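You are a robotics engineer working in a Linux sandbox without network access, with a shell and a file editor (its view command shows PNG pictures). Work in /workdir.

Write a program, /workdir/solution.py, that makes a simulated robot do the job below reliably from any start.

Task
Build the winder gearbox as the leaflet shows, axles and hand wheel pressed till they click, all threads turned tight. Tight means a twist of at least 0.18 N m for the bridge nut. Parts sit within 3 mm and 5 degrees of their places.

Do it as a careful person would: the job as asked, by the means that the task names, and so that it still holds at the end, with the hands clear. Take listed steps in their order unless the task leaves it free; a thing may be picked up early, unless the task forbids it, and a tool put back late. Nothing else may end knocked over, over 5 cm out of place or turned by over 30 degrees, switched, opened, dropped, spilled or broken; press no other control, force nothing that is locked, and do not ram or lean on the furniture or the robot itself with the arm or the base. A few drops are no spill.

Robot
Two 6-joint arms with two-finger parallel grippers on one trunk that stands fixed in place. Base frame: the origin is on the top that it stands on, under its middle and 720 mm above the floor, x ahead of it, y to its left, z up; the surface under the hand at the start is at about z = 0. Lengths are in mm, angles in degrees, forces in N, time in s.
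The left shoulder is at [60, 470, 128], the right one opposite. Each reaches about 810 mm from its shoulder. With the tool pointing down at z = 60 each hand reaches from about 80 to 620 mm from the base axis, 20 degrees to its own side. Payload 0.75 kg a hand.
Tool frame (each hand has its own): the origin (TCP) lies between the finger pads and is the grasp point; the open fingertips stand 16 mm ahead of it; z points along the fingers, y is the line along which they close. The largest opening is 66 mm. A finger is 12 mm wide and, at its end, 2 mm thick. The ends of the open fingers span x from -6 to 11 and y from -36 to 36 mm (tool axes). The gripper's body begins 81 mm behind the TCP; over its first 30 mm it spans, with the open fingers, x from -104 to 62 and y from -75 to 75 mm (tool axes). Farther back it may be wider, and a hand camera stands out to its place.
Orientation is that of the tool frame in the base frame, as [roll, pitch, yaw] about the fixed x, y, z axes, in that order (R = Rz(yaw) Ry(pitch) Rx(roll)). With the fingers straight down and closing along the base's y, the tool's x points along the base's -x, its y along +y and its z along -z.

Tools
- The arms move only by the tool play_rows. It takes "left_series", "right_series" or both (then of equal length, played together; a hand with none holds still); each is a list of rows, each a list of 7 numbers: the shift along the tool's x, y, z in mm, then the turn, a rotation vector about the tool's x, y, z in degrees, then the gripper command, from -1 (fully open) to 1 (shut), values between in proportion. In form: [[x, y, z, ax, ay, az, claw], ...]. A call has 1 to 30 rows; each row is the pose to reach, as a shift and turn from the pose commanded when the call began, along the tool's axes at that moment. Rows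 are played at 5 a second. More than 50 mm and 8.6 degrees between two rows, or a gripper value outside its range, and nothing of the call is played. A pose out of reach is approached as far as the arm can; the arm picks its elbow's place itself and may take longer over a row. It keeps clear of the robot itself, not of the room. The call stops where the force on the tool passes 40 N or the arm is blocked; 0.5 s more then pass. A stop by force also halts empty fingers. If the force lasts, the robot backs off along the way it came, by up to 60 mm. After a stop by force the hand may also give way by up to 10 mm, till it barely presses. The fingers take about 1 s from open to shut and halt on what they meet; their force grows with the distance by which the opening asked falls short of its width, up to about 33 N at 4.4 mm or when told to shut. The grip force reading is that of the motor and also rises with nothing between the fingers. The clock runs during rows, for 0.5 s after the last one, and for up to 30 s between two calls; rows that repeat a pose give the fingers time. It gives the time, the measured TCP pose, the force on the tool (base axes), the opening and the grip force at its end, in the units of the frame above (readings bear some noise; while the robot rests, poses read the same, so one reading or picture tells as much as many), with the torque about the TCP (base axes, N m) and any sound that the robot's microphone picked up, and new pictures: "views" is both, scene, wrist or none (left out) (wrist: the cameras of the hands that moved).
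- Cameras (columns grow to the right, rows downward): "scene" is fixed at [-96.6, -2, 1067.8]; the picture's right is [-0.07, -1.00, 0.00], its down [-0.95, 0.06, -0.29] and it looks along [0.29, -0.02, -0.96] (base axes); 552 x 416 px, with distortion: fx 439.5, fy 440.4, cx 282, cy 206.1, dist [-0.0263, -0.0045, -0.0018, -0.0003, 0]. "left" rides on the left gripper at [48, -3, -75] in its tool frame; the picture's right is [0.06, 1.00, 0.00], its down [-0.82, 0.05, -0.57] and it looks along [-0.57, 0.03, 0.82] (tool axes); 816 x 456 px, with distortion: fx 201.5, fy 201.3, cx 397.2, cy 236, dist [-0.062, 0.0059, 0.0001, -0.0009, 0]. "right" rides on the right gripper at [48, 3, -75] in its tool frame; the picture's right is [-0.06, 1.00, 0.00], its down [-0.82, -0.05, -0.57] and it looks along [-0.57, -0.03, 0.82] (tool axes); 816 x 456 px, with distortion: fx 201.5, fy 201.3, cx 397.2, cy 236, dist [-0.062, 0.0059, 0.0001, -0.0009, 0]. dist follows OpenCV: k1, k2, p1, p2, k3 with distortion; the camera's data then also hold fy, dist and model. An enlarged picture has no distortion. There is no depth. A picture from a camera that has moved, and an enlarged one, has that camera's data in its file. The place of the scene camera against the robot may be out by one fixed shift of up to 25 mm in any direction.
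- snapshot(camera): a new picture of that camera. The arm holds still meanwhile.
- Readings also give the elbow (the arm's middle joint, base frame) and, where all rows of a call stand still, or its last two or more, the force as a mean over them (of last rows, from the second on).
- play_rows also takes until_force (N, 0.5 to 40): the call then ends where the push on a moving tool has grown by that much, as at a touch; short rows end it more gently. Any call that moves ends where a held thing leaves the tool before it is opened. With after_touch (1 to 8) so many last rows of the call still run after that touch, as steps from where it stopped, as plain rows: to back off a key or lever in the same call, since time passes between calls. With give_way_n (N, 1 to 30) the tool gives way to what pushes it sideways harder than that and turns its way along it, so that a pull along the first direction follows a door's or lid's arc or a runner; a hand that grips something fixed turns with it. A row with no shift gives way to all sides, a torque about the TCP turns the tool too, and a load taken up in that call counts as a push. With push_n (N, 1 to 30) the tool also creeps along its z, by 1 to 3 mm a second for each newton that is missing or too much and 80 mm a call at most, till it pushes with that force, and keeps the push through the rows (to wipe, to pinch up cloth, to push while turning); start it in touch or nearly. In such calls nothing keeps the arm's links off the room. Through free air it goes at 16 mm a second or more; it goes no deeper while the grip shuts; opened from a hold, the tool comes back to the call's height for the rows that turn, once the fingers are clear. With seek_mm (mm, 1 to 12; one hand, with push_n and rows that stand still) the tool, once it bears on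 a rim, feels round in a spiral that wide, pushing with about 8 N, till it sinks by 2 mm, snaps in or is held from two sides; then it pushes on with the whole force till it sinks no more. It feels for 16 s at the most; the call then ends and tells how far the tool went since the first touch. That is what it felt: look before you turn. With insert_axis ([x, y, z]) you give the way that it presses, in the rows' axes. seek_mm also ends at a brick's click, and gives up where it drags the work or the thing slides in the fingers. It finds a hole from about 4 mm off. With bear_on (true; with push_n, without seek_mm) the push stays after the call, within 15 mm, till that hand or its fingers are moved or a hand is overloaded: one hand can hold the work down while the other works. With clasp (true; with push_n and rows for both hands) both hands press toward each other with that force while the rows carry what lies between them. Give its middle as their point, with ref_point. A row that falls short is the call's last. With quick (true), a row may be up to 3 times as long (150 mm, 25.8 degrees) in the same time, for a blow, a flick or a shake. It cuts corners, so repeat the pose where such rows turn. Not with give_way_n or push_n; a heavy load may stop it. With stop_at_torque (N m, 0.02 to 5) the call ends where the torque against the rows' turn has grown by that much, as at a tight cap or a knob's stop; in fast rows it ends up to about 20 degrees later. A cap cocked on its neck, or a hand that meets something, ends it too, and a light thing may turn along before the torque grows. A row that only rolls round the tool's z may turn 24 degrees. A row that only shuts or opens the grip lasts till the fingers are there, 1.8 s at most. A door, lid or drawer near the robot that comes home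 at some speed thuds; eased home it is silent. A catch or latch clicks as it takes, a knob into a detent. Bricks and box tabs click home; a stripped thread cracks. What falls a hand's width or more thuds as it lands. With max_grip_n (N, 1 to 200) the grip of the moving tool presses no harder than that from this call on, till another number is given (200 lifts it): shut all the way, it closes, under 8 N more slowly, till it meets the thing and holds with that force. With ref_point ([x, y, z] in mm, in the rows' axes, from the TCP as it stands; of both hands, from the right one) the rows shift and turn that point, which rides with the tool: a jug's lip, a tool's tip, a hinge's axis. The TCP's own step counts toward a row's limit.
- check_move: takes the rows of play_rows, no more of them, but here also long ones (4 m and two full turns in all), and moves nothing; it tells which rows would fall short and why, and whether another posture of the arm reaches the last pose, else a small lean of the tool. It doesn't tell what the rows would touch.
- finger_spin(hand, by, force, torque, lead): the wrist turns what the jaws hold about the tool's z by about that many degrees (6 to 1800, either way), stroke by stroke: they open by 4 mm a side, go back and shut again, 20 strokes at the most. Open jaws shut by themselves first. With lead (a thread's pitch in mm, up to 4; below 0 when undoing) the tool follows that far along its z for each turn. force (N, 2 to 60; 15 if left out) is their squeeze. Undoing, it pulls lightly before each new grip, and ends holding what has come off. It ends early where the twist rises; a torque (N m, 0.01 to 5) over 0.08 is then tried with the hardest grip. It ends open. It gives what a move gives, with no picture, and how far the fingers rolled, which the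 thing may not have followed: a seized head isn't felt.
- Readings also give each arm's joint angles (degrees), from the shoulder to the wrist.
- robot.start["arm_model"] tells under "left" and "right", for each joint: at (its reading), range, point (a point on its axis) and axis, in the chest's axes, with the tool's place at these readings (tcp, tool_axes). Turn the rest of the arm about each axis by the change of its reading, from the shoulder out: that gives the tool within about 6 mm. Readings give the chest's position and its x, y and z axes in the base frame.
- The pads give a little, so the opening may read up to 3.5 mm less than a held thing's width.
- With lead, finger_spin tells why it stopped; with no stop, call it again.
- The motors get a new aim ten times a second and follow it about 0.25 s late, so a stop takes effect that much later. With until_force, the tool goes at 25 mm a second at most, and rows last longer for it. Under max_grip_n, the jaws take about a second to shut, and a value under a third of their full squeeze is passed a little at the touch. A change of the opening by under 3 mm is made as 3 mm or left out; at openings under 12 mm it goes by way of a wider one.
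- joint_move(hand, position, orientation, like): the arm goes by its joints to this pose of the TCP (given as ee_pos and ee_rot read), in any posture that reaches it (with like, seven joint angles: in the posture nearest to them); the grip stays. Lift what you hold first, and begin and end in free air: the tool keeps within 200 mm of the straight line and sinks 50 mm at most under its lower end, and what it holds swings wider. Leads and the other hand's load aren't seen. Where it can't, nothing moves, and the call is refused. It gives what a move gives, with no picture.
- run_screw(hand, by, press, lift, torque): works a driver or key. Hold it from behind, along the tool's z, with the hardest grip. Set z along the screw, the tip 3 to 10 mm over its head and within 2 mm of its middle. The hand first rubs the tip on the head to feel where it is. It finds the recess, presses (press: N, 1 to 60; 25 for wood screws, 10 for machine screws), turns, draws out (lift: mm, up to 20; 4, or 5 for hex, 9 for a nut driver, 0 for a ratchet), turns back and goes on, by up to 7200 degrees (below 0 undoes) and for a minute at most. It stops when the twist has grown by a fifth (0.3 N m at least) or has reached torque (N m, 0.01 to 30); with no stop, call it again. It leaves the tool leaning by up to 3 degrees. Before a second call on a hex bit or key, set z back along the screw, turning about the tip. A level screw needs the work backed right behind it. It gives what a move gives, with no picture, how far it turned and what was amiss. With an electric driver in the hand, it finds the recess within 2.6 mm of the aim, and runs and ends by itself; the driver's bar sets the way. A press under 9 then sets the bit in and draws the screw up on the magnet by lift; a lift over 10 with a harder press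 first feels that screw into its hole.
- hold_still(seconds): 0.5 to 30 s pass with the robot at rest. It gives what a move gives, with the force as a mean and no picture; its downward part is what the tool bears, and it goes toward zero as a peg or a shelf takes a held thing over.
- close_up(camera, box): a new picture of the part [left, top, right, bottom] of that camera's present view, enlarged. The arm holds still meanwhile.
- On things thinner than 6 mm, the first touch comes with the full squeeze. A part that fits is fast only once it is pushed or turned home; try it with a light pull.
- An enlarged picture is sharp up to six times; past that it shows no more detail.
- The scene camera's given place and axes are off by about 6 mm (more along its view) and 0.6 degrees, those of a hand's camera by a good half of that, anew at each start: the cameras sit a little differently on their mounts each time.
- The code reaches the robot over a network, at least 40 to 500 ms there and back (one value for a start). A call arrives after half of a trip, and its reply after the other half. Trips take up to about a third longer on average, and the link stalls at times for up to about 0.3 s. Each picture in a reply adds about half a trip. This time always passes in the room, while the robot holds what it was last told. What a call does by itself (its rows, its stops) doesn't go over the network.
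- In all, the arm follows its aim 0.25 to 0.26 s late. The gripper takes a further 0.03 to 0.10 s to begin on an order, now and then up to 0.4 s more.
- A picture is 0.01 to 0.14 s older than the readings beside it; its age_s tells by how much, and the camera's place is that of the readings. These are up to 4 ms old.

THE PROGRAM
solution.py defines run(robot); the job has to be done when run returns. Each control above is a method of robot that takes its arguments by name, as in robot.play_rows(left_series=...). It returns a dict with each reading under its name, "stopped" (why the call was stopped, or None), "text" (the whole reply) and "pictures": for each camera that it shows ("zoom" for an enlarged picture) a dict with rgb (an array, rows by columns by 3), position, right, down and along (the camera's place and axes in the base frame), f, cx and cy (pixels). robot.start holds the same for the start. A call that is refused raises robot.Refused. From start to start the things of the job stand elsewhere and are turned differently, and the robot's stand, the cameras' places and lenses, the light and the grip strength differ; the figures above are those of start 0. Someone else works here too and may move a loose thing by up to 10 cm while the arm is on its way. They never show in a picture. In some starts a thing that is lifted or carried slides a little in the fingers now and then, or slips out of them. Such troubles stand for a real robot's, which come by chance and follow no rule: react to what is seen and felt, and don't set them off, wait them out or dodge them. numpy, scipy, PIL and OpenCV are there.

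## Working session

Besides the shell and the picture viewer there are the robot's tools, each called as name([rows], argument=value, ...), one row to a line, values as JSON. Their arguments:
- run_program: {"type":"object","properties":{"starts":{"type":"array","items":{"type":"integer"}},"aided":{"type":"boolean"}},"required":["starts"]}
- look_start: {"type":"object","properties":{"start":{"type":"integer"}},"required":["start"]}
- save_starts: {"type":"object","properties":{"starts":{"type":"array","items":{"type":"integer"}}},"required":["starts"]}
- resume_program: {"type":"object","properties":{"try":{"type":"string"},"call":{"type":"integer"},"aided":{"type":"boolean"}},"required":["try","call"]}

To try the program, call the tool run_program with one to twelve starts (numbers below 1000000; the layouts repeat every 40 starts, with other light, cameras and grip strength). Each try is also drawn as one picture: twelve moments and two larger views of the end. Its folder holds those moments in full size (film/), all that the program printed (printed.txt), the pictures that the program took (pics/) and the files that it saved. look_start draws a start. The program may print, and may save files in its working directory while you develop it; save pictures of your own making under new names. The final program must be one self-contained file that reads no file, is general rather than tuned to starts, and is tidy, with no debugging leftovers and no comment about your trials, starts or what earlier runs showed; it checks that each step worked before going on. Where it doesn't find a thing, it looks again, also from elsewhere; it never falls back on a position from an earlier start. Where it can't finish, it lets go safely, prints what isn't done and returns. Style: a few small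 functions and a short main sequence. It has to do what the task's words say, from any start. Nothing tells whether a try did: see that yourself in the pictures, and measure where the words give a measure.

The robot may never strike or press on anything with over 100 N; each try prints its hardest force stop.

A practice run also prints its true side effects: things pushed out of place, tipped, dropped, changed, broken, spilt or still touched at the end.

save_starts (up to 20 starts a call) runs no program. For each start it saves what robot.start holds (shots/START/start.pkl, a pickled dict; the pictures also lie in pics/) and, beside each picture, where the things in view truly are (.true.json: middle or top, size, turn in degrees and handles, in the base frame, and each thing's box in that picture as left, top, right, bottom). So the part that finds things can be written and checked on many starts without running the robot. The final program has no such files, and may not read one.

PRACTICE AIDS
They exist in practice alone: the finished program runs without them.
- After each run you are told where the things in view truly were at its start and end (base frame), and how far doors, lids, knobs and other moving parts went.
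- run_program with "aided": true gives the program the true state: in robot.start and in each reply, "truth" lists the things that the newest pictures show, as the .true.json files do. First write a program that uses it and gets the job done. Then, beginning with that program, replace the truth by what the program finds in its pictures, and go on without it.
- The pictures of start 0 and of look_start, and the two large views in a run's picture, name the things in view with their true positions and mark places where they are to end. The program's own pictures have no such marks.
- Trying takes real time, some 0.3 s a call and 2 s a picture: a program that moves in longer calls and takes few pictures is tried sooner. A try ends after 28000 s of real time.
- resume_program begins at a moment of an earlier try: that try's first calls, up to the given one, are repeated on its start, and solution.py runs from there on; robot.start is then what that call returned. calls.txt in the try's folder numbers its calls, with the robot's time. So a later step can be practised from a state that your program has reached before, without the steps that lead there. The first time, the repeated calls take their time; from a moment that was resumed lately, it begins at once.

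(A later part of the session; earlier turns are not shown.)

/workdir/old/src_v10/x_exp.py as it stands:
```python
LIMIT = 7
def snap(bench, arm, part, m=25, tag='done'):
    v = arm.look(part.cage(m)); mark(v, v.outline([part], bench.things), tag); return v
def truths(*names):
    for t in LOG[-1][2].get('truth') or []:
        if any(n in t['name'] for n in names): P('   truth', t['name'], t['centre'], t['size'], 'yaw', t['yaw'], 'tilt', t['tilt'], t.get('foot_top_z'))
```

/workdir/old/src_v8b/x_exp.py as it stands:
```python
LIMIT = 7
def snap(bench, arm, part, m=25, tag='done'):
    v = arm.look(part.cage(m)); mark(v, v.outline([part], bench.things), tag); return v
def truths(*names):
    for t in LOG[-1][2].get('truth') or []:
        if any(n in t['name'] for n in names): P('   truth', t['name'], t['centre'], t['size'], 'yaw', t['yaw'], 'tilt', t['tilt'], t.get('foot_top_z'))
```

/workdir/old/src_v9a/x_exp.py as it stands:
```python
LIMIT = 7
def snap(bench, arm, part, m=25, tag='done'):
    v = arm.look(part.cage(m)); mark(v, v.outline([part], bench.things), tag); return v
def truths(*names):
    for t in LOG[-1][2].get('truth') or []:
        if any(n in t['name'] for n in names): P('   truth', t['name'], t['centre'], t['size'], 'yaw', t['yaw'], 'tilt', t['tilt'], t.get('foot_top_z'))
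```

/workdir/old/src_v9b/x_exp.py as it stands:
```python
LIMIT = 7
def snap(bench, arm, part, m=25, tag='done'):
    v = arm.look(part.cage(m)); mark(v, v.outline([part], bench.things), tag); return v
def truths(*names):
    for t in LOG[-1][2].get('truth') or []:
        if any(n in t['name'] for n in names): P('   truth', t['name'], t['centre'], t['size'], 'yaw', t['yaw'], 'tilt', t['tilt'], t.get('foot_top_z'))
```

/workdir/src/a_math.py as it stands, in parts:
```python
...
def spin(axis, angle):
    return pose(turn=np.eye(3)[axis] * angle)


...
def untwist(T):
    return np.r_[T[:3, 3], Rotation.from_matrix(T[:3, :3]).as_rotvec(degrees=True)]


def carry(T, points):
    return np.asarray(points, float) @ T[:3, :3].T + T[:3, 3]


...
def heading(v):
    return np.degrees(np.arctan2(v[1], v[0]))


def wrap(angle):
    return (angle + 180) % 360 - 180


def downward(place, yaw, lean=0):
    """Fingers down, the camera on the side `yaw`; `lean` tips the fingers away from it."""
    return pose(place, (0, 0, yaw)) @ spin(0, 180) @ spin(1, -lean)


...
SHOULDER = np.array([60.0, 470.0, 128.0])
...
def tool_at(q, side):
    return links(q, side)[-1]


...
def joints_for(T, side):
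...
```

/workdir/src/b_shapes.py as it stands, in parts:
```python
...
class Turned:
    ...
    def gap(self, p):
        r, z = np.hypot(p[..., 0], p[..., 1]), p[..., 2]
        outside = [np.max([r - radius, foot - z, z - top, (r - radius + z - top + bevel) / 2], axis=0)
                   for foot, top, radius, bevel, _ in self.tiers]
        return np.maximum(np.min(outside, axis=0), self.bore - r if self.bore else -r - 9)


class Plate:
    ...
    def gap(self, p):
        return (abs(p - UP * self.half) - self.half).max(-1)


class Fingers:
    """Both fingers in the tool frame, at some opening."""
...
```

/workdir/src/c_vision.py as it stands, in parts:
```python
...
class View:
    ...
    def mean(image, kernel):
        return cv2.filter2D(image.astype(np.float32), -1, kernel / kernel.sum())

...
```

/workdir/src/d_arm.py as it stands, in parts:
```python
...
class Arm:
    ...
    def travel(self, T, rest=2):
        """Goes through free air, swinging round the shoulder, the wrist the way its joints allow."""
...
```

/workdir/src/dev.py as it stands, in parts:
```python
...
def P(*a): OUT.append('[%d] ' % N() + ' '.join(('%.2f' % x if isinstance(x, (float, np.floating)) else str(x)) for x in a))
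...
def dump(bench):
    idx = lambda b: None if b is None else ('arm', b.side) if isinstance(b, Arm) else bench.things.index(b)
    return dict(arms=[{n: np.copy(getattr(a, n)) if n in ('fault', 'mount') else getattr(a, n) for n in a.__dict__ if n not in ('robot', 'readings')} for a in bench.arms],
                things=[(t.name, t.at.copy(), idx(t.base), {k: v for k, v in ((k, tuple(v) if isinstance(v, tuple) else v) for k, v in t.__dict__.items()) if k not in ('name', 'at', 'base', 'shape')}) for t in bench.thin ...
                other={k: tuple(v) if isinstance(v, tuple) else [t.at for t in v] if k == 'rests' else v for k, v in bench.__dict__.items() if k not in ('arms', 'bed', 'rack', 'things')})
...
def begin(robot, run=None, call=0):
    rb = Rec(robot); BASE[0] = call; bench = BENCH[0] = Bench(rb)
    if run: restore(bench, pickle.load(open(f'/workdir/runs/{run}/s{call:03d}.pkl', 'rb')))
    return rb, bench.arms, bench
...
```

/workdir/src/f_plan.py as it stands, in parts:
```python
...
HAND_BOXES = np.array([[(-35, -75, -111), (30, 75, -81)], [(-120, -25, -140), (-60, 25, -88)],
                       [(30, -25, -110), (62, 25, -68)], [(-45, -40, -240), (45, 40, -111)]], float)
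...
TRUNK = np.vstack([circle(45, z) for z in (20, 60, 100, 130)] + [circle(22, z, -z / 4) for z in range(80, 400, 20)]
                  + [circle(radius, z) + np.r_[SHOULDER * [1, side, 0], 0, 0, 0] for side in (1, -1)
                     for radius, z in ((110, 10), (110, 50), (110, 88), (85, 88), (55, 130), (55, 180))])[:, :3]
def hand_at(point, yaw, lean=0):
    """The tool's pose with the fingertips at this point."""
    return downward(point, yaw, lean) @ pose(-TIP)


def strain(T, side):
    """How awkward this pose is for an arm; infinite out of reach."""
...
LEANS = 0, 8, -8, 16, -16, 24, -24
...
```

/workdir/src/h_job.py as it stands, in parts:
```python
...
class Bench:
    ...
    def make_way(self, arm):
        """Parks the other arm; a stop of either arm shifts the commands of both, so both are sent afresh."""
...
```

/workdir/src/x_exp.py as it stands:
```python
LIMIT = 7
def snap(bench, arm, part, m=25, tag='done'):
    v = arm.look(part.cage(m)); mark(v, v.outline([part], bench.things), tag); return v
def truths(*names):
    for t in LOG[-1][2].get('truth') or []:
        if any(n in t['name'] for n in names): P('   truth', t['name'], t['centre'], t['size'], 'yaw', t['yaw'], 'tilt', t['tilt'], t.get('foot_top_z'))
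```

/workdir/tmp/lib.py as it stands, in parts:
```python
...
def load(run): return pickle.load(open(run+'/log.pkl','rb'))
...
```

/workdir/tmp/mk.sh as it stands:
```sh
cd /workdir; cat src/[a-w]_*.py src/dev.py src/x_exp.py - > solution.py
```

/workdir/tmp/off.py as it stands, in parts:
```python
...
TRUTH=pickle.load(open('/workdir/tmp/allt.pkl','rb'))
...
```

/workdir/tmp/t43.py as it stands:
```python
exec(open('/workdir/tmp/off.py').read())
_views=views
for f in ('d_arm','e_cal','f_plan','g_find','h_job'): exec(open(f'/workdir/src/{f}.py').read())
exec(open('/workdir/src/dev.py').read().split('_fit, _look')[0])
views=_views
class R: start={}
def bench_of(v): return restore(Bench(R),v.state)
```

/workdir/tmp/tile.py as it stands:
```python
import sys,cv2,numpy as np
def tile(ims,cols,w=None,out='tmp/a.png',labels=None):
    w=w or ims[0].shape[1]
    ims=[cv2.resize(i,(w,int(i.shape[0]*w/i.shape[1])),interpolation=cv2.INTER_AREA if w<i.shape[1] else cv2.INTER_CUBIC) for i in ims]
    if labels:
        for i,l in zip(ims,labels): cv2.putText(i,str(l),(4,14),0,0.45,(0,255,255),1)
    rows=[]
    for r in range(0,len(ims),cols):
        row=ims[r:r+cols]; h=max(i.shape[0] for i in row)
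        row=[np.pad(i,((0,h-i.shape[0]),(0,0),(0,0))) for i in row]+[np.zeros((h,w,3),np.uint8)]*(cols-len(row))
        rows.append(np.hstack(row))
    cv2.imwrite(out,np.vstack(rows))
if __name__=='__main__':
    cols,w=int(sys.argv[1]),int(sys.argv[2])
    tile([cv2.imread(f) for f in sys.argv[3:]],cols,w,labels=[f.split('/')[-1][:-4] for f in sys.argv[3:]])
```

```bash
cd /workdir && python3 - <<'EOF'
exec(open('/workdir/tmp/t43.py').read())
L=[]
for s in TRUTH:
    for t in TRUTH[s]:
        c=np.array(t['centre'])
        d=min(norm(c[:2]-SHOULDER[:2]*[1,k]) for k in (1,-1))
        L.append((round(d),s,t['name'],c[:2].tolist(),round(norm(c[:2]))))
for l in sorted(L)[:22]: print(l)
print()
for l in sorted(L,key=lambda l:l[-1])[:12]: print(l)
print(sorted(set(l[2] for l in L)))
EOF
```

```text
(118, 12, 'pillar', [125.0, 371.0], 391)
(129, 33, 'medium spacer', [185.0, 438.0], 475)
(132, 25, 'double gear', [93.0, -342.0], 354)
(133, 8, 'double gear', [193.0, -479.0], 516)
(139, 0, 'input gear', [182.0, -403.0], 442)
(139, 22, 'double gear', [140.0, -356.0], 383)
(141, 3, 'double gear', [200.0, -486.0], 526)
(142, 5, 'double gear', [182.0, -398.0], 438)
(144, 24, 'double gear', [201.0, -441.0], 485)
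(145, 28, 'long spacer', [159.0, 364.0], 397)
(145, 37, 'input gear', [204.0, -483.0], 524)
(145, 38, 'input gear', [187.0, -400.0], 442)
(145, 39, 'input gear', [205.0, -458.0], 502)
(148, 7, 'double gear', [193.0, -406.0], 450)
(149, 20, 'double gear', [114.0, -331.0], 350)
(150, 5, 'pillar', [164.0, 362.0], 397)
(151, 18, 'double gear', [201.0, -417.0], 463)
(153, 36, 'double gear', [129.0, -334.0], 358)
(154, 29, 'pillar', [188.0, 385.0], 428)
(156, 16, 'double gear', [187.0, -380.0], 424)
(157, 23, 'input gear', [179.0, -368.0], 409)
(160, 6, 'double gear', [200.0, -393.0], 441)

(439, 38, 'medium spacer', [102.0, 33.0], 107)
(385, 28, 'input gear', [67.0, -85.0], 108)
(406, 27, 'double gear', [88.0, -65.0], 109)
(470, 33, 'short spacer', [112.0, -3.0], 112)
(378, 35, 'medium spacer', [73.0, 92.0], 117)
(368, 31, 'double gear', [63.0, -102.0], 120)
(434, 39, 'gearbox bed', [115.0, -40.0], 122)
(379, 36, 'short spacer', [84.0, 92.0], 125)
(393, 24, 'medium spacer', [98.0, -79.0], 126)
(432, 29, 'pillar', [127.0, 43.0], 134)
(351, 25, 'medium spacer', [65.0, 119.0], 136)
(464, 9, 'double gear', [141.0, -13.0], 142)
['double gear', 'gear axle', 'gearbox bed', 'gearbox bridge', 'input gear', 'long spacer', 'medium spacer', 'output gear', 'pillar', 'short spacer']
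```

```bash
cd /workdir && sh tmp/mk.sh <<'EOF'
@guarded
def run(robot):
    rb, arms, bench = begin(robot)
    bench.make_way(None)
    rng = np.random.default_rng(1); out = []
    arm = arms[0]
    arm.travel(downward((260, 300, 230), 180 - 40), rest=2)
    origin = inv(tool_at(arm.command, 1))
    while len(out) < 1100:
        if len(out) % 2:
            r, a = rng.uniform(105, 175), np.radians(rng.uniform(-100, 10)); p = SHOULDER[:2] + r * np.array([np.cos(a), np.sin(a)])
        else:
            r, a = rng.uniform(80, 160), np.radians(rng.uniform(-70, 100)); p = r * np.array([np.cos(a), np.sin(a)])
        z, yaw, lean = rng.choice([4, 12, 36, 52, 100, 140]), rng.uniform(0, 360), rng.choice(LEANS)
        T = hand_at((*p, z), yaw, lean)
        if strain(T, 1) == np.inf: continue
        q = joints_for(T, 1); q1 = joints_for(hand_at((*(p * 0.5 + np.array([130, 150])), 200), yaw, 0), 1)
        qs = [*np.linspace(arm.command, q1, 5)[1:], *np.linspace(q1, q, 4)[1:]]
        rows = [[*untwist(origin @ tool_at(k, 1)).tolist(), 0] for k in qs]
        try: text = robot.check_move(left_series=rows)['text']
        except Exception as e: text = 'REF ' + str(e)
        out.append((p, z, yaw, lean, T, q, text))
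    pickle.dump(out, open('probe.pkl', 'wb'))
EOF
```

```text
(no output)
```

run_program(starts=[12], aided=true)

```text
start 12: the program ran to its end; ended at 107 s after 1106 calls; force stops 0; side effects: none; picture: runs/084_start12/film.png
truly, at the start (base frame, mm): gearbox bed middle [203.0, 41.0, 39.0], turned -93.0 degrees; short spacer middle [227.0, 352.0, 4.0], turned -31.0 degrees; medium spacer middle [185.0, 319.0, 9.0], turned -103.0 degrees; long spacer middle [279.0, 286.0, 13.0], turned -163.0 degrees; input gear middle [115.0, -162.0, 34.0], turned 7.0 degrees; double gear middle [256.0, -194.0, 9.0], turned -90.0 degrees; double gear middle [341.0, -147.0, 9.0], turned 163.0 degrees; double gear middle [92.0, -233.0, 9.0], turned 129.0 degrees; output gear middle [296.0, -334.0, 10.0], turned 96.0 degrees; pillar middle [255.0, 319.0, 24.0], turned 118.0 degrees; pillar middle [125.0, 371.0, 24.0], turned 141.0 degrees; gearbox bridge middle [319.0, 32.0, 15.0], turned -74.0 degrees; gear axle middle [336.0, 380.0, 38.0], turned -90.0 degrees; gear axle middle [336.0, 342.0, 38.0], turned -90.0 degrees; gear axle middle [336.0, 304.0, 38.0], turned -90.0 degrees; gear axle middle [335.0, 266.0, 38.0], turned -90.0 degrees
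truly, at the end (base frame, mm): gearbox bed middle [203.0, 41.0, 39.0], turned -93.0 degrees; short spacer middle [227.0, 352.0, 4.0], turned -31.0 degrees; medium spacer middle [185.0, 319.0, 9.0], turned -103.0 degrees; long spacer middle [279.0, 286.0, 13.0], turned -163.0 degrees; input gear middle [115.0, -162.0, 34.0], turned 7.0 degrees; double gear middle [256.0, -194.0, 9.0], turned -90.0 degrees; double gear middle [341.0, -147.0, 9.0], turned 163.0 degrees; double gear middle [92.0, -233.0, 9.0], turned 129.0 degrees; output gear middle [296.0, -334.0, 10.0], turned 96.0 degrees; pillar middle [255.0, 319.0, 24.0], turned 118.0 degrees; pillar middle [125.0, 371.0, 24.0], turned 141.0 degrees; gearbox bridge middle [319.0, 32.0, 15.0], turned -74.0 degrees; gear axle middle [336.0, 380.0, 38.0], turned -90.0 degrees; gear axle middle [336.0, 342.0, 38.0], turned -90.0 degrees; gear axle middle [336.0, 304.0, 38.0], turned -90.0 degrees; gear axle middle [335.0, 266.0, 38.0], turned -90.0 degrees
```

```bash
cd /workdir; python3 - <<'EOF'
exec(open('/workdir/tmp/t43.py').read())
D=pickle.load(open('runs/084_start12/probe.pkl','rb'))
from collections import Counter
C=Counter(re.sub(r'[\d.]+','#',d[-1])[:260] for d in D)
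for k,v in C.most_common(12): print(v,repr(k))
print([d[-1] for d in D if 'body' in d[-1]][:3])
EOF
```

```text
684 'every row is in reach'
183 "left hand would fall short: row # (row #: the arm would meet the robot's body; short by # mm and # degrees; no clear posture reaches the last pose from here)"
39 "left hand would fall short: row # (row #: the arm would meet the robot's body; short by # mm and # degrees; no clear posture reaches the last pose from here; it does with the tool turned by [#, #, #] degrees about the base axes)"
37 "left hand would fall short: row # (row #: the arm would meet the robot's body; short by # mm and # degrees; no clear posture reaches the last pose from here; it does with the tool turned by [-#, #, #] degrees about the base axes)"
35 'left hand would fall short: row #, #, #, # (row #: joint # at its end (# is at the shoulder); short by # mm and # degrees; another posture of the arm reaches the last pose)'
26 "left hand would fall short: row # (row #: the arm would meet the robot's body; short by # mm and # degrees; no clear posture reaches the last pose from here; it does with the tool turned by [-#, #, -#] degrees about the base axes)"
25 "left hand would fall short: row #, # (row #: the arm would meet the robot's body; short by # mm and # degrees; no clear posture reaches the last pose from here)"
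21 "left hand would fall short: row # (row #: the arm would meet the robot's body; short by # mm and # degrees; no clear posture reaches the last pose from here; it does with the tool turned by [#, #, -#] degrees about the base axes)"
10 "left hand would fall short: row # (row #: the arm would meet the robot's body; short by # mm and # degrees; no clear posture reaches the last pose from here; it does with the tool turned by [-#, -#, -#] degrees about the base axes)"
7 'left hand would fall short: row #, #, #, # (row #: joint # at its end (# is at the shoulder); short by # mm and # degrees; no clear posture reaches the last pose from here)'
6 "left hand would fall short: row # (row #: the arm would meet the robot's body; short by # mm and # degrees; no clear posture reaches the last pose from here; it does with the tool turned by [#, -#, -#] degrees about the base axes)"
5 "left hand would fall short: row # (row #: the arm would meet the robot's body; short by # mm and # degrees; no clear posture reaches the last pose from here; it does with the tool turned by [#, -#, #] degrees about the base axes)"
["left hand would fall short: row 7 (row 7: the arm would meet the robot's body; short by 56.0 mm and 8.0 degrees; no clear posture reaches the last pose from here)", "left hand would fall short: row 7 (row 7: the arm would meet the robot's body; short by 22.0 mm and 2.0 degrees; no clear posture reaches the last pose from here; it does with the tool turned by [-2.0, 14.0, -4.0] degrees about the base axes)", "left hand would fall short: row 7 (row 7: the arm would meet the robot's body; short by 37.0 mm and 147.0 degrees; no clear posture reaches the last pose from here; it does with the tool turned by [-7.0, 29.0, -6.0] degrees about the base axes)"]
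```

```bash
cd /workdir && cat > tmp/t117.py <<'EOF'
exec(open('/workdir/tmp/t43.py').read())
D=[d for d in pickle.load(open('runs/084_start12/probe.pkl','rb')) if 'at its end' not in d[-1]]
for name,sel in (('shoulder',lambda d:d[0][1]>250),('trunk',lambda d:d[0][1]<250)):
    S=[d for d in D if sel(d)]; y=np.array(['body' in d[-1] for d in S])
    def room(T):
        p=carry(inv(T),TRUNK); return min(Fingers(25).gap(p).min(),*[np.maximum(low-p,p-high).max(-1).min() for low,high in HAND_BOXES])
    r=np.array([room(d[4]) for d in S])
    print(name,len(S),y.mean())
    for lo,hi in ((-99,-20),(-20,-10),(-10,0),(0,7),(7,14),(14,25),(25,40),(40,60),(60,999)):
        m=(r>lo)&(r<=hi); print('  room',lo,hi,m.sum(),y[m].sum())
    for d,k,rr in zip(S,y,r):
        if k and rr>10:
            c=SHOULDER[:2] if name=='shoulder' else np.zeros(2); v=c-d[0]
            print('   r',norm(v).round(),'bear',round(heading(-v)),'z',d[1],'rel yaw',round(wrap(d[2]-heading(v))),'lean',d[3],'room',rr.round(),'q',d[5].round(),re.search('short by (.*?);',d[-1]).group(1))
EOF
python3 tmp/t117.py | cut -c1-170 | head -120
```

```text
shoulder 540 0.512962962962963
  room -99 -20 18 18
  room -20 -10 38 36
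  room -10 0 193 181
  room 0 7 48 24
  room 7 14 69 16
  room 14 25 63 2
  room 25 40 63 0
  room 40 60 47 0
  room 60 999 1 0
   r 155.0 bear -91 z 52 rel yaw -78 lean 0 room 12.0 q [-92. -32. 151.   0.  61.  77.] 6.0 mm and 0.0 degrees
   r 149.0 bear -35 z 52 rel yaw 76 lean -24 room 11.0 q [ -8. -20. 147. -19.  70. -40.] 18.0 mm and 3.0 degrees
   r 169.0 bear -96 z 12 rel yaw 105 lean 0 room 12.0 q [ -95.  -22.  154.   -0.   48. -104.] 10.0 mm and 0.0 degrees
   r 174.0 bear -58 z 12 rel yaw 106 lean 0 room 16.0 q [ -57.  -21.  153.   -0.   48. -105.] 12.0 mm and 0.0 degrees
   r 163.0 bear -71 z 12 rel yaw -99 lean -8 room 10.0 q [-83. -23. 155.  11.  49.  80.] 10.0 mm and 0.0 degrees
   r 165.0 bear -26 z 12 rel yaw -82 lean -8 room 13.0 q [-37. -20. 153.  10.  50.  65.] 20.0 mm and 1.0 degrees
   r 153.0 bear -5 z 52 rel yaw 99 lean 0 room 11.0 q [ -4. -32. 151.   0.  61. -98.] 5.0 mm and 0.0 degrees
   r 157.0 bear -96 z 12 rel yaw 125 lean 24 room 12.0 q [-114.   -8.  146.   16.   63. -153.] 10.0 mm and 1.0 degrees
   r 175.0 bear -26 z 36 rel yaw -107 lean -8 room 18.0 q [-37. -26. 151.  10.  54.  91.] 7.0 mm and 0.0 degrees
   r 163.0 bear -28 z 36 rel yaw -102 lean 0 room 12.0 q [-29. -28. 152.   0.  56. 101.] 15.0 mm and 0.0 degrees
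   r 172.0 bear -31 z 4 rel yaw 99 lean 0 room 14.0 q [-30. -19. 154.   0.  45. -98.] 13.0 mm and 0.0 degrees
trunk 505 0.16633663366336635
  room -99 -20 11 11
  room -20 -10 53 34
  room -10 0 93 35
  room 0 7 52 4
  room 7 14 44 0
  room 14 25 94 0
  room 25 40 79 0
  room 40 60 58 0
  room 60 999 21 0
```

```bash
cd /workdir && cat > tmp/t118.py <<'EOF'
exec(open('/workdir/tmp/t43.py').read())
D=[d for d in pickle.load(open('runs/084_start12/probe.pkl','rb')) if 'at its end' not in d[-1]]
S=[d for d in D if d[0][1]>250]
R=[]
for d in S:
    v=SHOULDER[:2]-d[0]
    R.append((d[1],abs(round(wrap(d[2]-heading(v)))),round(norm(v)),d[3],'body' in d[-1]))
for z in (4,12,36,52,100,140):
    print('z',z)
    for lo,hi in ((0,30),(30,60),(60,120),(120,181)):
        print('  yaw',lo,hi,' '.join(('%d/%d%s'%(r,l,'X' if b else '')) for zz,y,r,l,b in sorted(R,key=lambda x:x[2]) if zz==z and lo<=y<hi))
EOF
python3 tmp/t118.py | cut -c1-420
```

```text
z 4
  yaw 0 30 115/8X 116/16X 120/16X 123/-8X 125/24X 136/-8X 137/24X 141/-8 144/16X 150/-16 151/16X 157/8X 158/8X 159/0 160/8 164/16X 165/0 167/8 167/24X 169/-16
  yaw 30 60 108/8X 112/8X 116/-8X 123/-8X 124/-8X 125/-16X 129/8X 131/-16X 133/-8X 134/-16X 136/-8X 142/8X 142/-16X 142/16X 143/16X 144/-16 148/8X 153/-8 159/-8X 164/-24 165/0X 166/0
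  yaw 60 120 105/-8X 113/0X 113/-24X 113/-24X 113/-8X 117/0X 118/-16X 121/8X 121/16X 127/-24X 131/-16X 132/-16X 134/0X 134/8X 135/-8X 139/8X 140/-24X 141/24X 149/-8X 150/-8X 152/-24X 158/24X 158/-24X 163/24X 164/24 165/16X 165/24X 167/0X 170/24X 171/-24X 172/0X 173/8X
  yaw 120 181 108/0X 110/0X 111/-16X 114/-8X 116/-24X 119/8X 126/0X 133/-8X 135/-16X 145/24X 150/0X 151/-24X 155/16 157/-16X 158/8X 159/-8X 162/24 169/-16X
z 12
  yaw 0 30 108/8X 121/-16 122/0X 124/8X 125/16X 126/16X 127/24X 146/8 153/24X 159/-16 159/0
  yaw 30 60 110/0X 114/-8X 117/-8X 125/16X 141/-24X 145/0X 145/-16 157/16X 163/-24 164/24X 165/-8 168/-24 174/24X
  yaw 60 120 106/8X 109/-8X 109/16X 109/16X 110/-24X 110/-24X 115/-8X 116/-16X 120/-8X 122/8X 123/-16X 124/-16X 125/0X 126/-8X 126/8X 126/16X 129/8X 129/-16X 131/-24X 137/-24X 137/24X 138/24X 138/16X 138/-8X 140/16X 141/8X 141/-24X 142/24X 145/-8X 146/8X 148/-16X 149/-16X 150/-16X 151/24X 152/24X 159/16X 162/0X 162/16X 163/0X 163/-16X 163/-8X 165/-8X 165/16X 169/0X 172/16X 174/0X
  yaw 120 181 116/-8X 120/0X 122/-8X 124/-24X 130/0X 132/-24X 143/-24X 144/8X 147/-8X 157/24X 160/8X 164/-24X 165/8 169/16 173/-8X
z 36
  yaw 0 30 106/-24X 107/8X 109/16X 117/0X 118/-16X 119/-8X 130/0 134/-8 135/-24 141/8 142/-24 145/-24 153/-16 162/8 170/8 171/0
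  yaw 30 60 132/-24X 134/16X 135/8X 147/-16 159/0X 161/24X 165/-24 168/-24
  yaw 60 120 107/-16X 107/24X 108/-16X 108/24X 109/16X 111/16X 112/24X 113/16X 114/8X 117/8X 118/-24X 118/0X 119/24X 119/0X 121/16X 122/0X 126/-24X 129/0X 129/-24X 130/0X 130/0X 131/-24X 133/0X 133/24X 133/16X 133/16X 135/0X 138/8X 140/-16X 142/16X 144/0X 144/-8X 154/16X 159/-8X 163/8 163/0X 172/0 175/-16 175/-8X
  yaw 120 181 116/-16X 118/8X 120/-16X 124/-8X 126/-24X 127/-8X 127/-16X 129/-8X 130/8X 131/0X 137/16X 140/8X 143/0X 146/-24X 149/-16X 152/8 152/-16X 153/-8X 154/8X 156/16 158/-24X 171/24 172/-16 173/8 174/0
z 52
  yaw 0 30 109/-24 130/8 131/0 138/8 139/24X 139/-16 148/0 150/16 151/16 153/24 157/16 158/16 161/8 167/-8 167/-24 170/0
  yaw 30 60 106/-24X 113/8X 117/-24X 118/16X 122/8X 135/0X 135/-16 138/-8X 138/0X 151/16X 168/0 170/-24
  yaw 60 120 110/8X 111/-24X 113/8X 113/24X 114/0X 117/-16X 119/-24X 119/0X 121/-16X 122/-16X 122/-24X 122/24X 128/-24X 129/8X 131/24X 131/16X 131/24X 132/8X 133/8X 137/-8X 138/16X 139/16X 141/8X 142/16X 145/16X 149/-24X 149/0X 153/-24 153/0X 155/0X 163/8 164/-8 164/8 166/-24 168/-16 168/0 168/-8 174/16 174/0
  yaw 120 181 110/-24X 112/-8X 114/-24X 116/-24X 120/-24X 125/-24X 125/16X 128/-24X 130/24 131/0X 132/-8X 138/-16X 138/-24X 141/-24X 145/-24X 154/-16X 160/0 161/-16 161/-16X 162/0 163/24
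z 100
  yaw 0 30 108/-16 110/16 132/-16 135/8 135/-8 137/-24 139/-8 142/-16 147/-16 156/16 158/-16 158/-24 161/-24 161/-8 172/16 172/16
  yaw 30 60 109/8 119/24 119/8 120/0 122/0 124/0 131/8 132/24 137/-16 143/16 144/-8 146/24 146/0 148/-16 151/24 151/-16 161/24 169/0 170/-24 174/-24
  yaw 60 120 107/0 112/-8 113/-16 114/-8 115/-24 118/-24 119/-8 120/16 123/-24 124/-16 124/-8 125/-8 127/16 128/-16 128/-16 134/24 135/-16 136/0 136/-8 137/16 139/8 141/24 142/0 144/24 146/0 146/8 147/24 148/0 149/16 149/-8 150/-16 150/-16 155/24 156/-8 158/-24 164/-8 164/0 168/8 169/16 170/16 170/8 173/-8 174/8
  yaw 120 181 109/-24X 113/-8 113/-16X 115/16 123/-24X 130/0 134/-16 134/-24 138/-16 143/16 144/0 174/24
z 140
  yaw 0 30 123/0 128/8 131/-8 132/-8 132/-8 134/8 140/16 145/-16 148/16 149/8 154/0 157/-8 162/0 165/0 175/-16
  yaw 30 60 114/8 119/16 123/0 135/8 137/16 138/-8 141/-8 142/16 149/0 152/0 154/0 162/16 162/8 163/8 163/0 165/-16 172/16
  yaw 60 120 107/-16 109/0 111/16 111/-16 111/-16 115/8 116/24 117/-24 117/-24 117/0 120/0 121/-16 122/24 127/24 129/8 132/-16 133/8 133/0 139/-24 140/24 141/-8 142/-24 143/0 147/24 148/-16 148/-8 149/0 152/-24 153/-24 153/-16 155/-8 155/-16 155/8 161/0 162/-16 163/16 168/-24 168/8 169/0 170/-24
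  yaw 120 181 108/-8 111/8 113/8 117/0 119/-16 120/-16 123/8 127/8 130/16 132/16 135/8 136/16 137/0 142/-8 143/8 144/-16 145/-16 152/8 152/0 156/16 160/0 163/-16 164/0 166/16
```

```bash
cd /workdir && ls runs/083_start12/film runs/083_start12/film* shots/12/pics 2>/dev/null | head -40; python3 tmp/tile.py 2 816 shots/12/pics/000_scene.png $(ls runs/083_start12/pics/*zoom.png | awk -F/ '{n=$NF+0; if (n>=495 && n<=497) print}') $(ls runs/083_start12/film/* | tail -1)
```

```text
runs/083_start12/film.png

runs/083_start12/film:
00_0s.png
01_42s.png
02_90s.png
03_165s.png
04_228s.png
05_320s.png
06_445s.png
07_617s.png
08_805s.png
09_1017s.png
10_1214s.png
11_1397s.png

runs/083_start12/film:
00_0s.png
01_42s.png
02_90s.png
03_165s.png
04_228s.png
05_320s.png
06_445s.png
07_617s.png
08_805s.png
09_1017s.png
10_1214s.png
11_1397s.png

shots/12/pics:
000_left.json
000_left.png
000_left.true.json
000_right.json
000_right.png
000_right.true.json
000_scene.json
000_scene.png
000_scene.true.json
```

View /workdir/tmp/a.png

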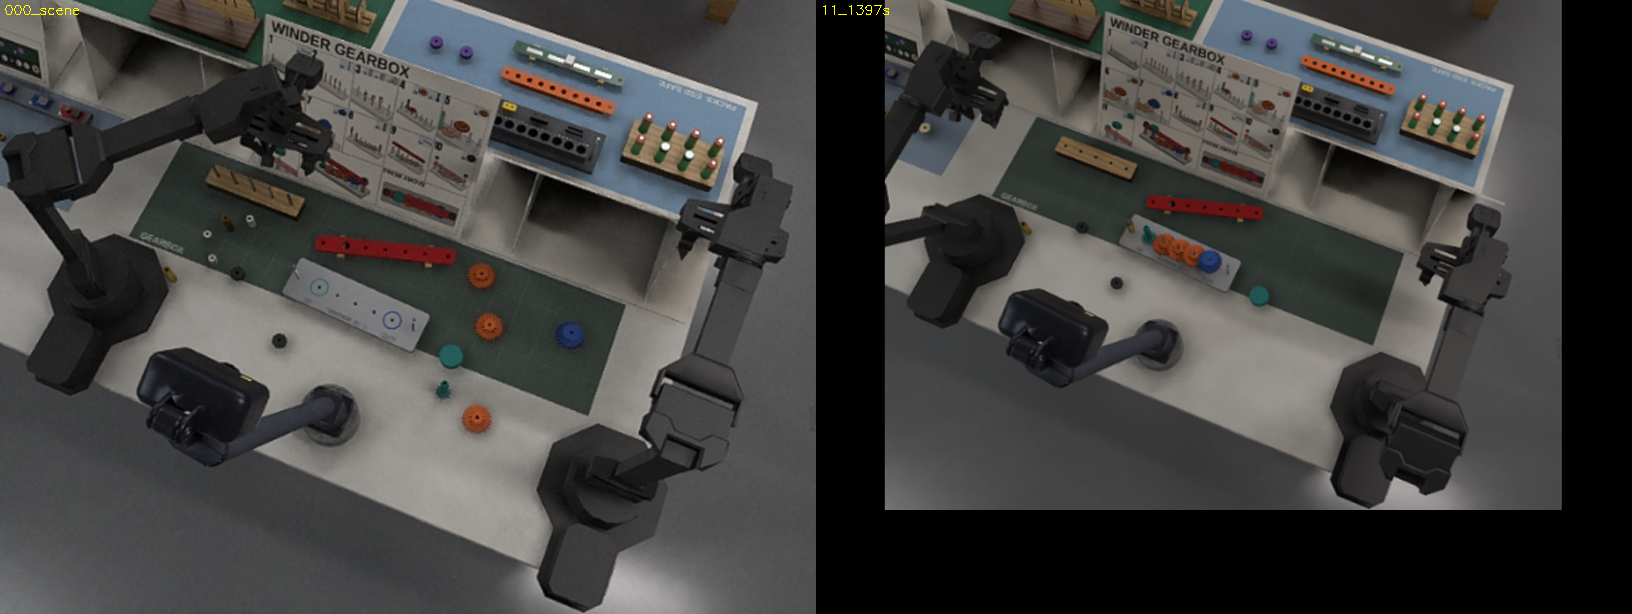

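```bash
cd /workdir && cat > tmp/t119.py <<'EOF'
exec(open('/workdir/tmp/t43.py').read())
from scipy.optimize import differential_evolution
D=[d for d in pickle.load(open('runs/084_start12/probe.pkl','rb')) if 'at its end' not in d[-1]]
S=[d for d in D if d[0][1]>250]; y=np.array(['body' in d[-1] for d in S]); Ts=np.array([d[4] for d in S])
sg=np.where(y,-1,1)
# hand: chain of spheres in tool frame
def pts(p): return np.einsum('nij,kj->nki',Ts[:,:3,:3],p)+Ts[:,None,:3,3]-[60,470,0]
def sd_box(P,a,b,h,cx):
    d=np.stack([abs(P[...,0]-cx)-a,abs(P[...,1])-b,P[...,2]-h],-1); return norm(np.maximum(d,0),axis=-1)+np.minimum(d.max(-1),0)
def sd_cyl(P,r,h):
    d=np.stack([norm(P[...,:2],axis=-1)-r,P[...,2]-h],-1); return norm(np.maximum(d,0),axis=-1)+np.minimum(d.max(-1),0)
def boxpts(lo,hi,n=4): return np.array(list(product(*np.linspace(lo,hi,n).T)))
parts={'fingers':np.array([(x*w,yy*(17+t),17-b) for b,w,t in ((0,5,2),(28,12,14),(56,22,26),(80,28,30)) for x in (-1,1) for yy in (-1,1)],float),'body':boxpts(*HAND_BOXES[0]),'motor':boxpts(*HAND_BOXES[1],3),'cam':boxpts(*HAND_BOXES[2],3),'wrist':boxpts(*HAND_BOXES[3],3)}
PP={k:pts(v) for k,v in parts.items()}
def models(kind,x):
    f=(lambda P:sd_box(P,*x[:4])) if kind=='box' else (lambda P:np.minimum(sd_cyl(P,*x[:2]),sd_cyl(P,*x[2:4])))
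    return np.array([f(P).min(1)-m for P,m in zip(PP.values(),x[4:])])
for kind,b in (('box',[(40,130),(40,130),(0,150),(-40,40)]),('cyl',[(60,150),(0,150),(40,120),(40,220)])):
    r=differential_evolution(lambda x:np.logaddexp(0,-sg*models(kind,x).min(0)/1.5).mean(),b+[(-25,30)]*5,maxiter=60,popsize=10,seed=1,tol=1e-3)
    m=models(kind,r.x); print(kind,r.x.round(0),r.fun,'wrong',((m.min(0)<0)!=y).sum(),np.bincount(m.argmin(0)[y]))
EOF
time python3 tmp/t119.py
```

```text
box [123. 116. 110.   1. -15.  -7. -15. -25.  13.] 0.27621489899593843 wrong 41 [245  27   2   2   1]
cyl [113.  91.  85.  68.   4.   9.  16. -21.  -1.] 0.1379823939378344 wrong 29 [255  12  10]
real	2m9.136s
user	2m6.431s
sys	0m5.847s
```

```bash
cd /workdir && sh tmp/mk.sh <<'EOF'
@guarded
def run(robot):
    rb, arms, bench = begin(robot)
    bench.make_way(None)
    out = []
    arm = arms[0]
    arm.travel(downward((260, 300, 230), 180 - 40), rest=2)
    origin = inv(tool_at(arm.command, 1))
    for (r, a, w), rel, lean in product(((115, -57, 25), (129, -14, 25), (132, -75, 39), (139, -30, 26)), (-15, 0, 15), (8, 0, -8, -16, -24, -32, -40, -48)):
        p = SHOULDER[:2] + r * spin(2, a)[:2, 0]; yaw = a + 180 + rel; line = ''
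        for z in (100, 80, 60, 48, 36, 24, 12):
            T = hand_at((*p, z), yaw, lean)
            q = joints_for(T, 1); q1 = joints_for(hand_at((*(SHOULDER[:2] + 220 * spin(2, a)[:2, 0]), 200), yaw, 0), 1)
            qs = [*np.linspace(arm.command, q1, 4)[1:], *np.linspace(q1, q, 4)[1:]]
            rows = [[*untwist(origin @ tool_at(k, 1)).tolist(), 1 - w / 33] for k in qs]
            text = robot.check_move(left_series=rows)['text']
            line += ' X' if 'body' in text else ' j' if 'short' in text else ' .'
            out.append((p, z, yaw, lean, T, q, text, w))
        P(r, a, rel, '%3d' % lean, line, q.round())
    pickle.dump(out, open('probe.pkl', 'wb'))
EOF
```

```text
(no output)
```

run_program(starts=[12], aided=true)

```text
start 12: the program ran to its end; ended at 70 s after 678 calls; force stops 0; side effects: none; picture: runs/085_start12/film.png
truly, at the start (base frame, mm): gearbox bed middle [203.0, 41.0, 39.0], turned -93.0 degrees; short spacer middle [227.0, 352.0, 4.0], turned -31.0 degrees; medium spacer middle [185.0, 319.0, 9.0], turned -103.0 degrees; long spacer middle [279.0, 286.0, 13.0], turned -163.0 degrees; input gear middle [115.0, -162.0, 34.0], turned 7.0 degrees; double gear middle [256.0, -194.0, 9.0], turned -90.0 degrees; double gear middle [341.0, -147.0, 9.0], turned 163.0 degrees; double gear middle [92.0, -233.0, 9.0], turned 129.0 degrees; output gear middle [296.0, -334.0, 10.0], turned 96.0 degrees; pillar middle [255.0, 319.0, 24.0], turned 118.0 degrees; pillar middle [125.0, 371.0, 24.0], turned 141.0 degrees; gearbox bridge middle [319.0, 32.0, 15.0], turned -74.0 degrees; gear axle middle [336.0, 380.0, 38.0], turned -90.0 degrees; gear axle middle [336.0, 342.0, 38.0], turned -90.0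 degrees; gear axle middle [336.0, 304.0, 38.0], turned -90.0 degrees; gear axle middle [335.0, 266.0, 38.0], turned -90.0 degrees
truly, at the end (base frame, mm): gearbox bed middle [203.0, 41.0, 39.0], turned -93.0 degrees; short spacer middle [227.0, 352.0, 4.0], turned -31.0 degrees; medium spacer middle [185.0, 319.0, 9.0], turned -103.0 degrees; long spacer middle [279.0, 286.0, 13.0], turned -163.0 degrees; input gear middle [115.0, -162.0, 34.0], turned 7.0 degrees; double gear middle [256.0, -194.0, 9.0], turned -90.0 degrees; double gear middle [341.0, -147.0, 9.0], turned 163.0 degrees; double gear middle [92.0, -233.0, 9.0], turned 129.0 degrees; output gear middle [296.0, -334.0, 10.0], turned 96.0 degrees; pillar middle [255.0, 319.0, 24.0], turned 118.0 degrees; pillar middle [125.0, 371.0, 24.0], turned 141.0 degrees; gearbox bridge middle [319.0, 32.0, 15.0], turned -74.0 degrees; gear axle middle [336.0, 380.0, 38.0], turned -90.0 degrees; gear axle middle [336.0, 342.0, 38.0], turned -90.0 degrees; gear axle middle [336.0, 304.0, 38.0], turned -90.0 degrees; gear axle middle [335.0, 266.0, 38.0], turned -90.0 degrees
```

```bash
cd /workdir && cut -d' ' -f2- runs/085_start12/out.txt | cut -d'[' -f1 | head -96 | pr -4 -t -w 150
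```

```text
115 -57 -15   8	 . . X X X X X	     129 -14 -15   8  . . X X X X X	  132 -75 -15	8  . . . X X X X       139 -30 -15   8	. . . . X X X
115 -57 -15   0	 . . . X X X X	     129 -14 -15   0  . . X X X X X	  132 -75 -15	0  . . . . . X X       139 -30 -15   0	. . . . . X X
115 -57 -15  -8	 . . . . . X X	     129 -14 -15  -8  . . . . . X X	  132 -75 -15  -8  . . . . . . .       139 -30 -15  -8	. . . . . . .
115 -57 -15 -16	 . . . . . . .	     129 -14 -15 -16  . . . . . . .	  132 -75 -15 -16  . . . . . . .       139 -30 -15 -16	. . . . . . .
115 -57 -15 -24	 . . . . . . .	     129 -14 -15 -24  . . . . . . .	  132 -75 -15 -24  . . . . . . .       139 -30 -15 -24	. . . . . . .
115 -57 -15 -32	 . . . . . . .	     129 -14 -15 -32  . . . . . . .	  132 -75 -15 -32  . . . . . . .       139 -30 -15 -32	. . . . . . .
115 -57 -15 -40	 . . . . . . .	     129 -14 -15 -40  . . . . . . .	  132 -75 -15 -40  . . . . . . .       139 -30 -15 -40	. . . . . . .
115 -57 -15 -48	 . . . . . . .	     129 -14 -15 -48  . . . . . . .	  132 -75 -15 -48  . . . . . . .       139 -30 -15 -48	. . . . . . .
115 -57 0   8  . X X X X X X	     129 -14 0	 8  . . . . X X X	  132 -75 0   8	 . . . . . X X	       139 -30 0   8  . . . . . . X
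115 -57 0   0  . X X X X X X	     129 -14 0	 0  . . . . . . X	  132 -75 0   0	 . . . . . . .	       139 -30 0   0  . . . . . . .
115 -57 0  -8  . X X X X X X	     129 -14 0	-8  . . . . . . .	  132 -75 0  -8	 . . . . . . .	       139 -30 0  -8  . . . . . . .
115 -57 0 -16  . X X X X X X	     129 -14 0 -16  . . . . . . .	  132 -75 0 -16	 . . . . . . .	       139 -30 0 -16  . . . . . . .
115 -57 0 -24  . X X X X X .	     129 -14 0 -24  . . . . . . .	  132 -75 0 -24	 . . . . . . .	       139 -30 0 -24  . . . . . . .
115 -57 0 -32  . X X X X . .	     129 -14 0 -32  . . . . . . .	  132 -75 0 -32	 . . . . . . .	       139 -30 0 -32  . . . . . . .
115 -57 0 -40  . . X X X . .	     129 -14 0 -40  . . . . . . .	  132 -75 0 -40	 . . . . . . .	       139 -30 0 -40  . . . . . . .
115 -57 0 -48  . . X X X . .	     129 -14 0 -48  . . . . . . .	  132 -75 0 -48	 . . . . . . .	       139 -30 0 -48  . . . . . . .
115 -57 15   8	. X X X X X X	     129 -14 15	  8  . . . X X X X	  132 -75 15   8  . . . X X X X	       139 -30 15   8  . . . . . X X
115 -57 15   0	. X X X X X X	     129 -14 15	  0  . . . . X X X	  132 -75 15   0  . . . . . X X	       139 -30 15   0  . . . . . . X
115 -57 15  -8	. X X X X X X	     129 -14 15	 -8  . . . . . . X	  132 -75 15  -8  . . . . . . .	       139 -30 15  -8  . . . . . . .
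115 -57 15 -16	. X X X X X X	     129 -14 15 -16  . . . . . . .	  132 -75 15 -16  . . . . . . .	       139 -30 15 -16  . . . . . . .
115 -57 15 -24	. X X X X X X	     129 -14 15 -24  . . . . . . .	  132 -75 15 -24  . . . . . . .	       139 -30 15 -24  . . . . . . .
115 -57 15 -32	. X X X X X X	     129 -14 15 -32  . . . . . . .	  132 -75 15 -32  . . . . . . .	       139 -30 15 -32  . . . . . . .
115 -57 15 -40	. X X X X X X	     129 -14 15 -40  . . . . . . .	  132 -75 15 -40  . . . . . . .	       139 -30 15 -40  . . . . . . .
115 -57 15 -48	. X X X X X .	     129 -14 15 -48  . . . . . . .	  132 -75 15 -48  . . . . . . .	       139 -30 15 -48  . . . . . . .
```

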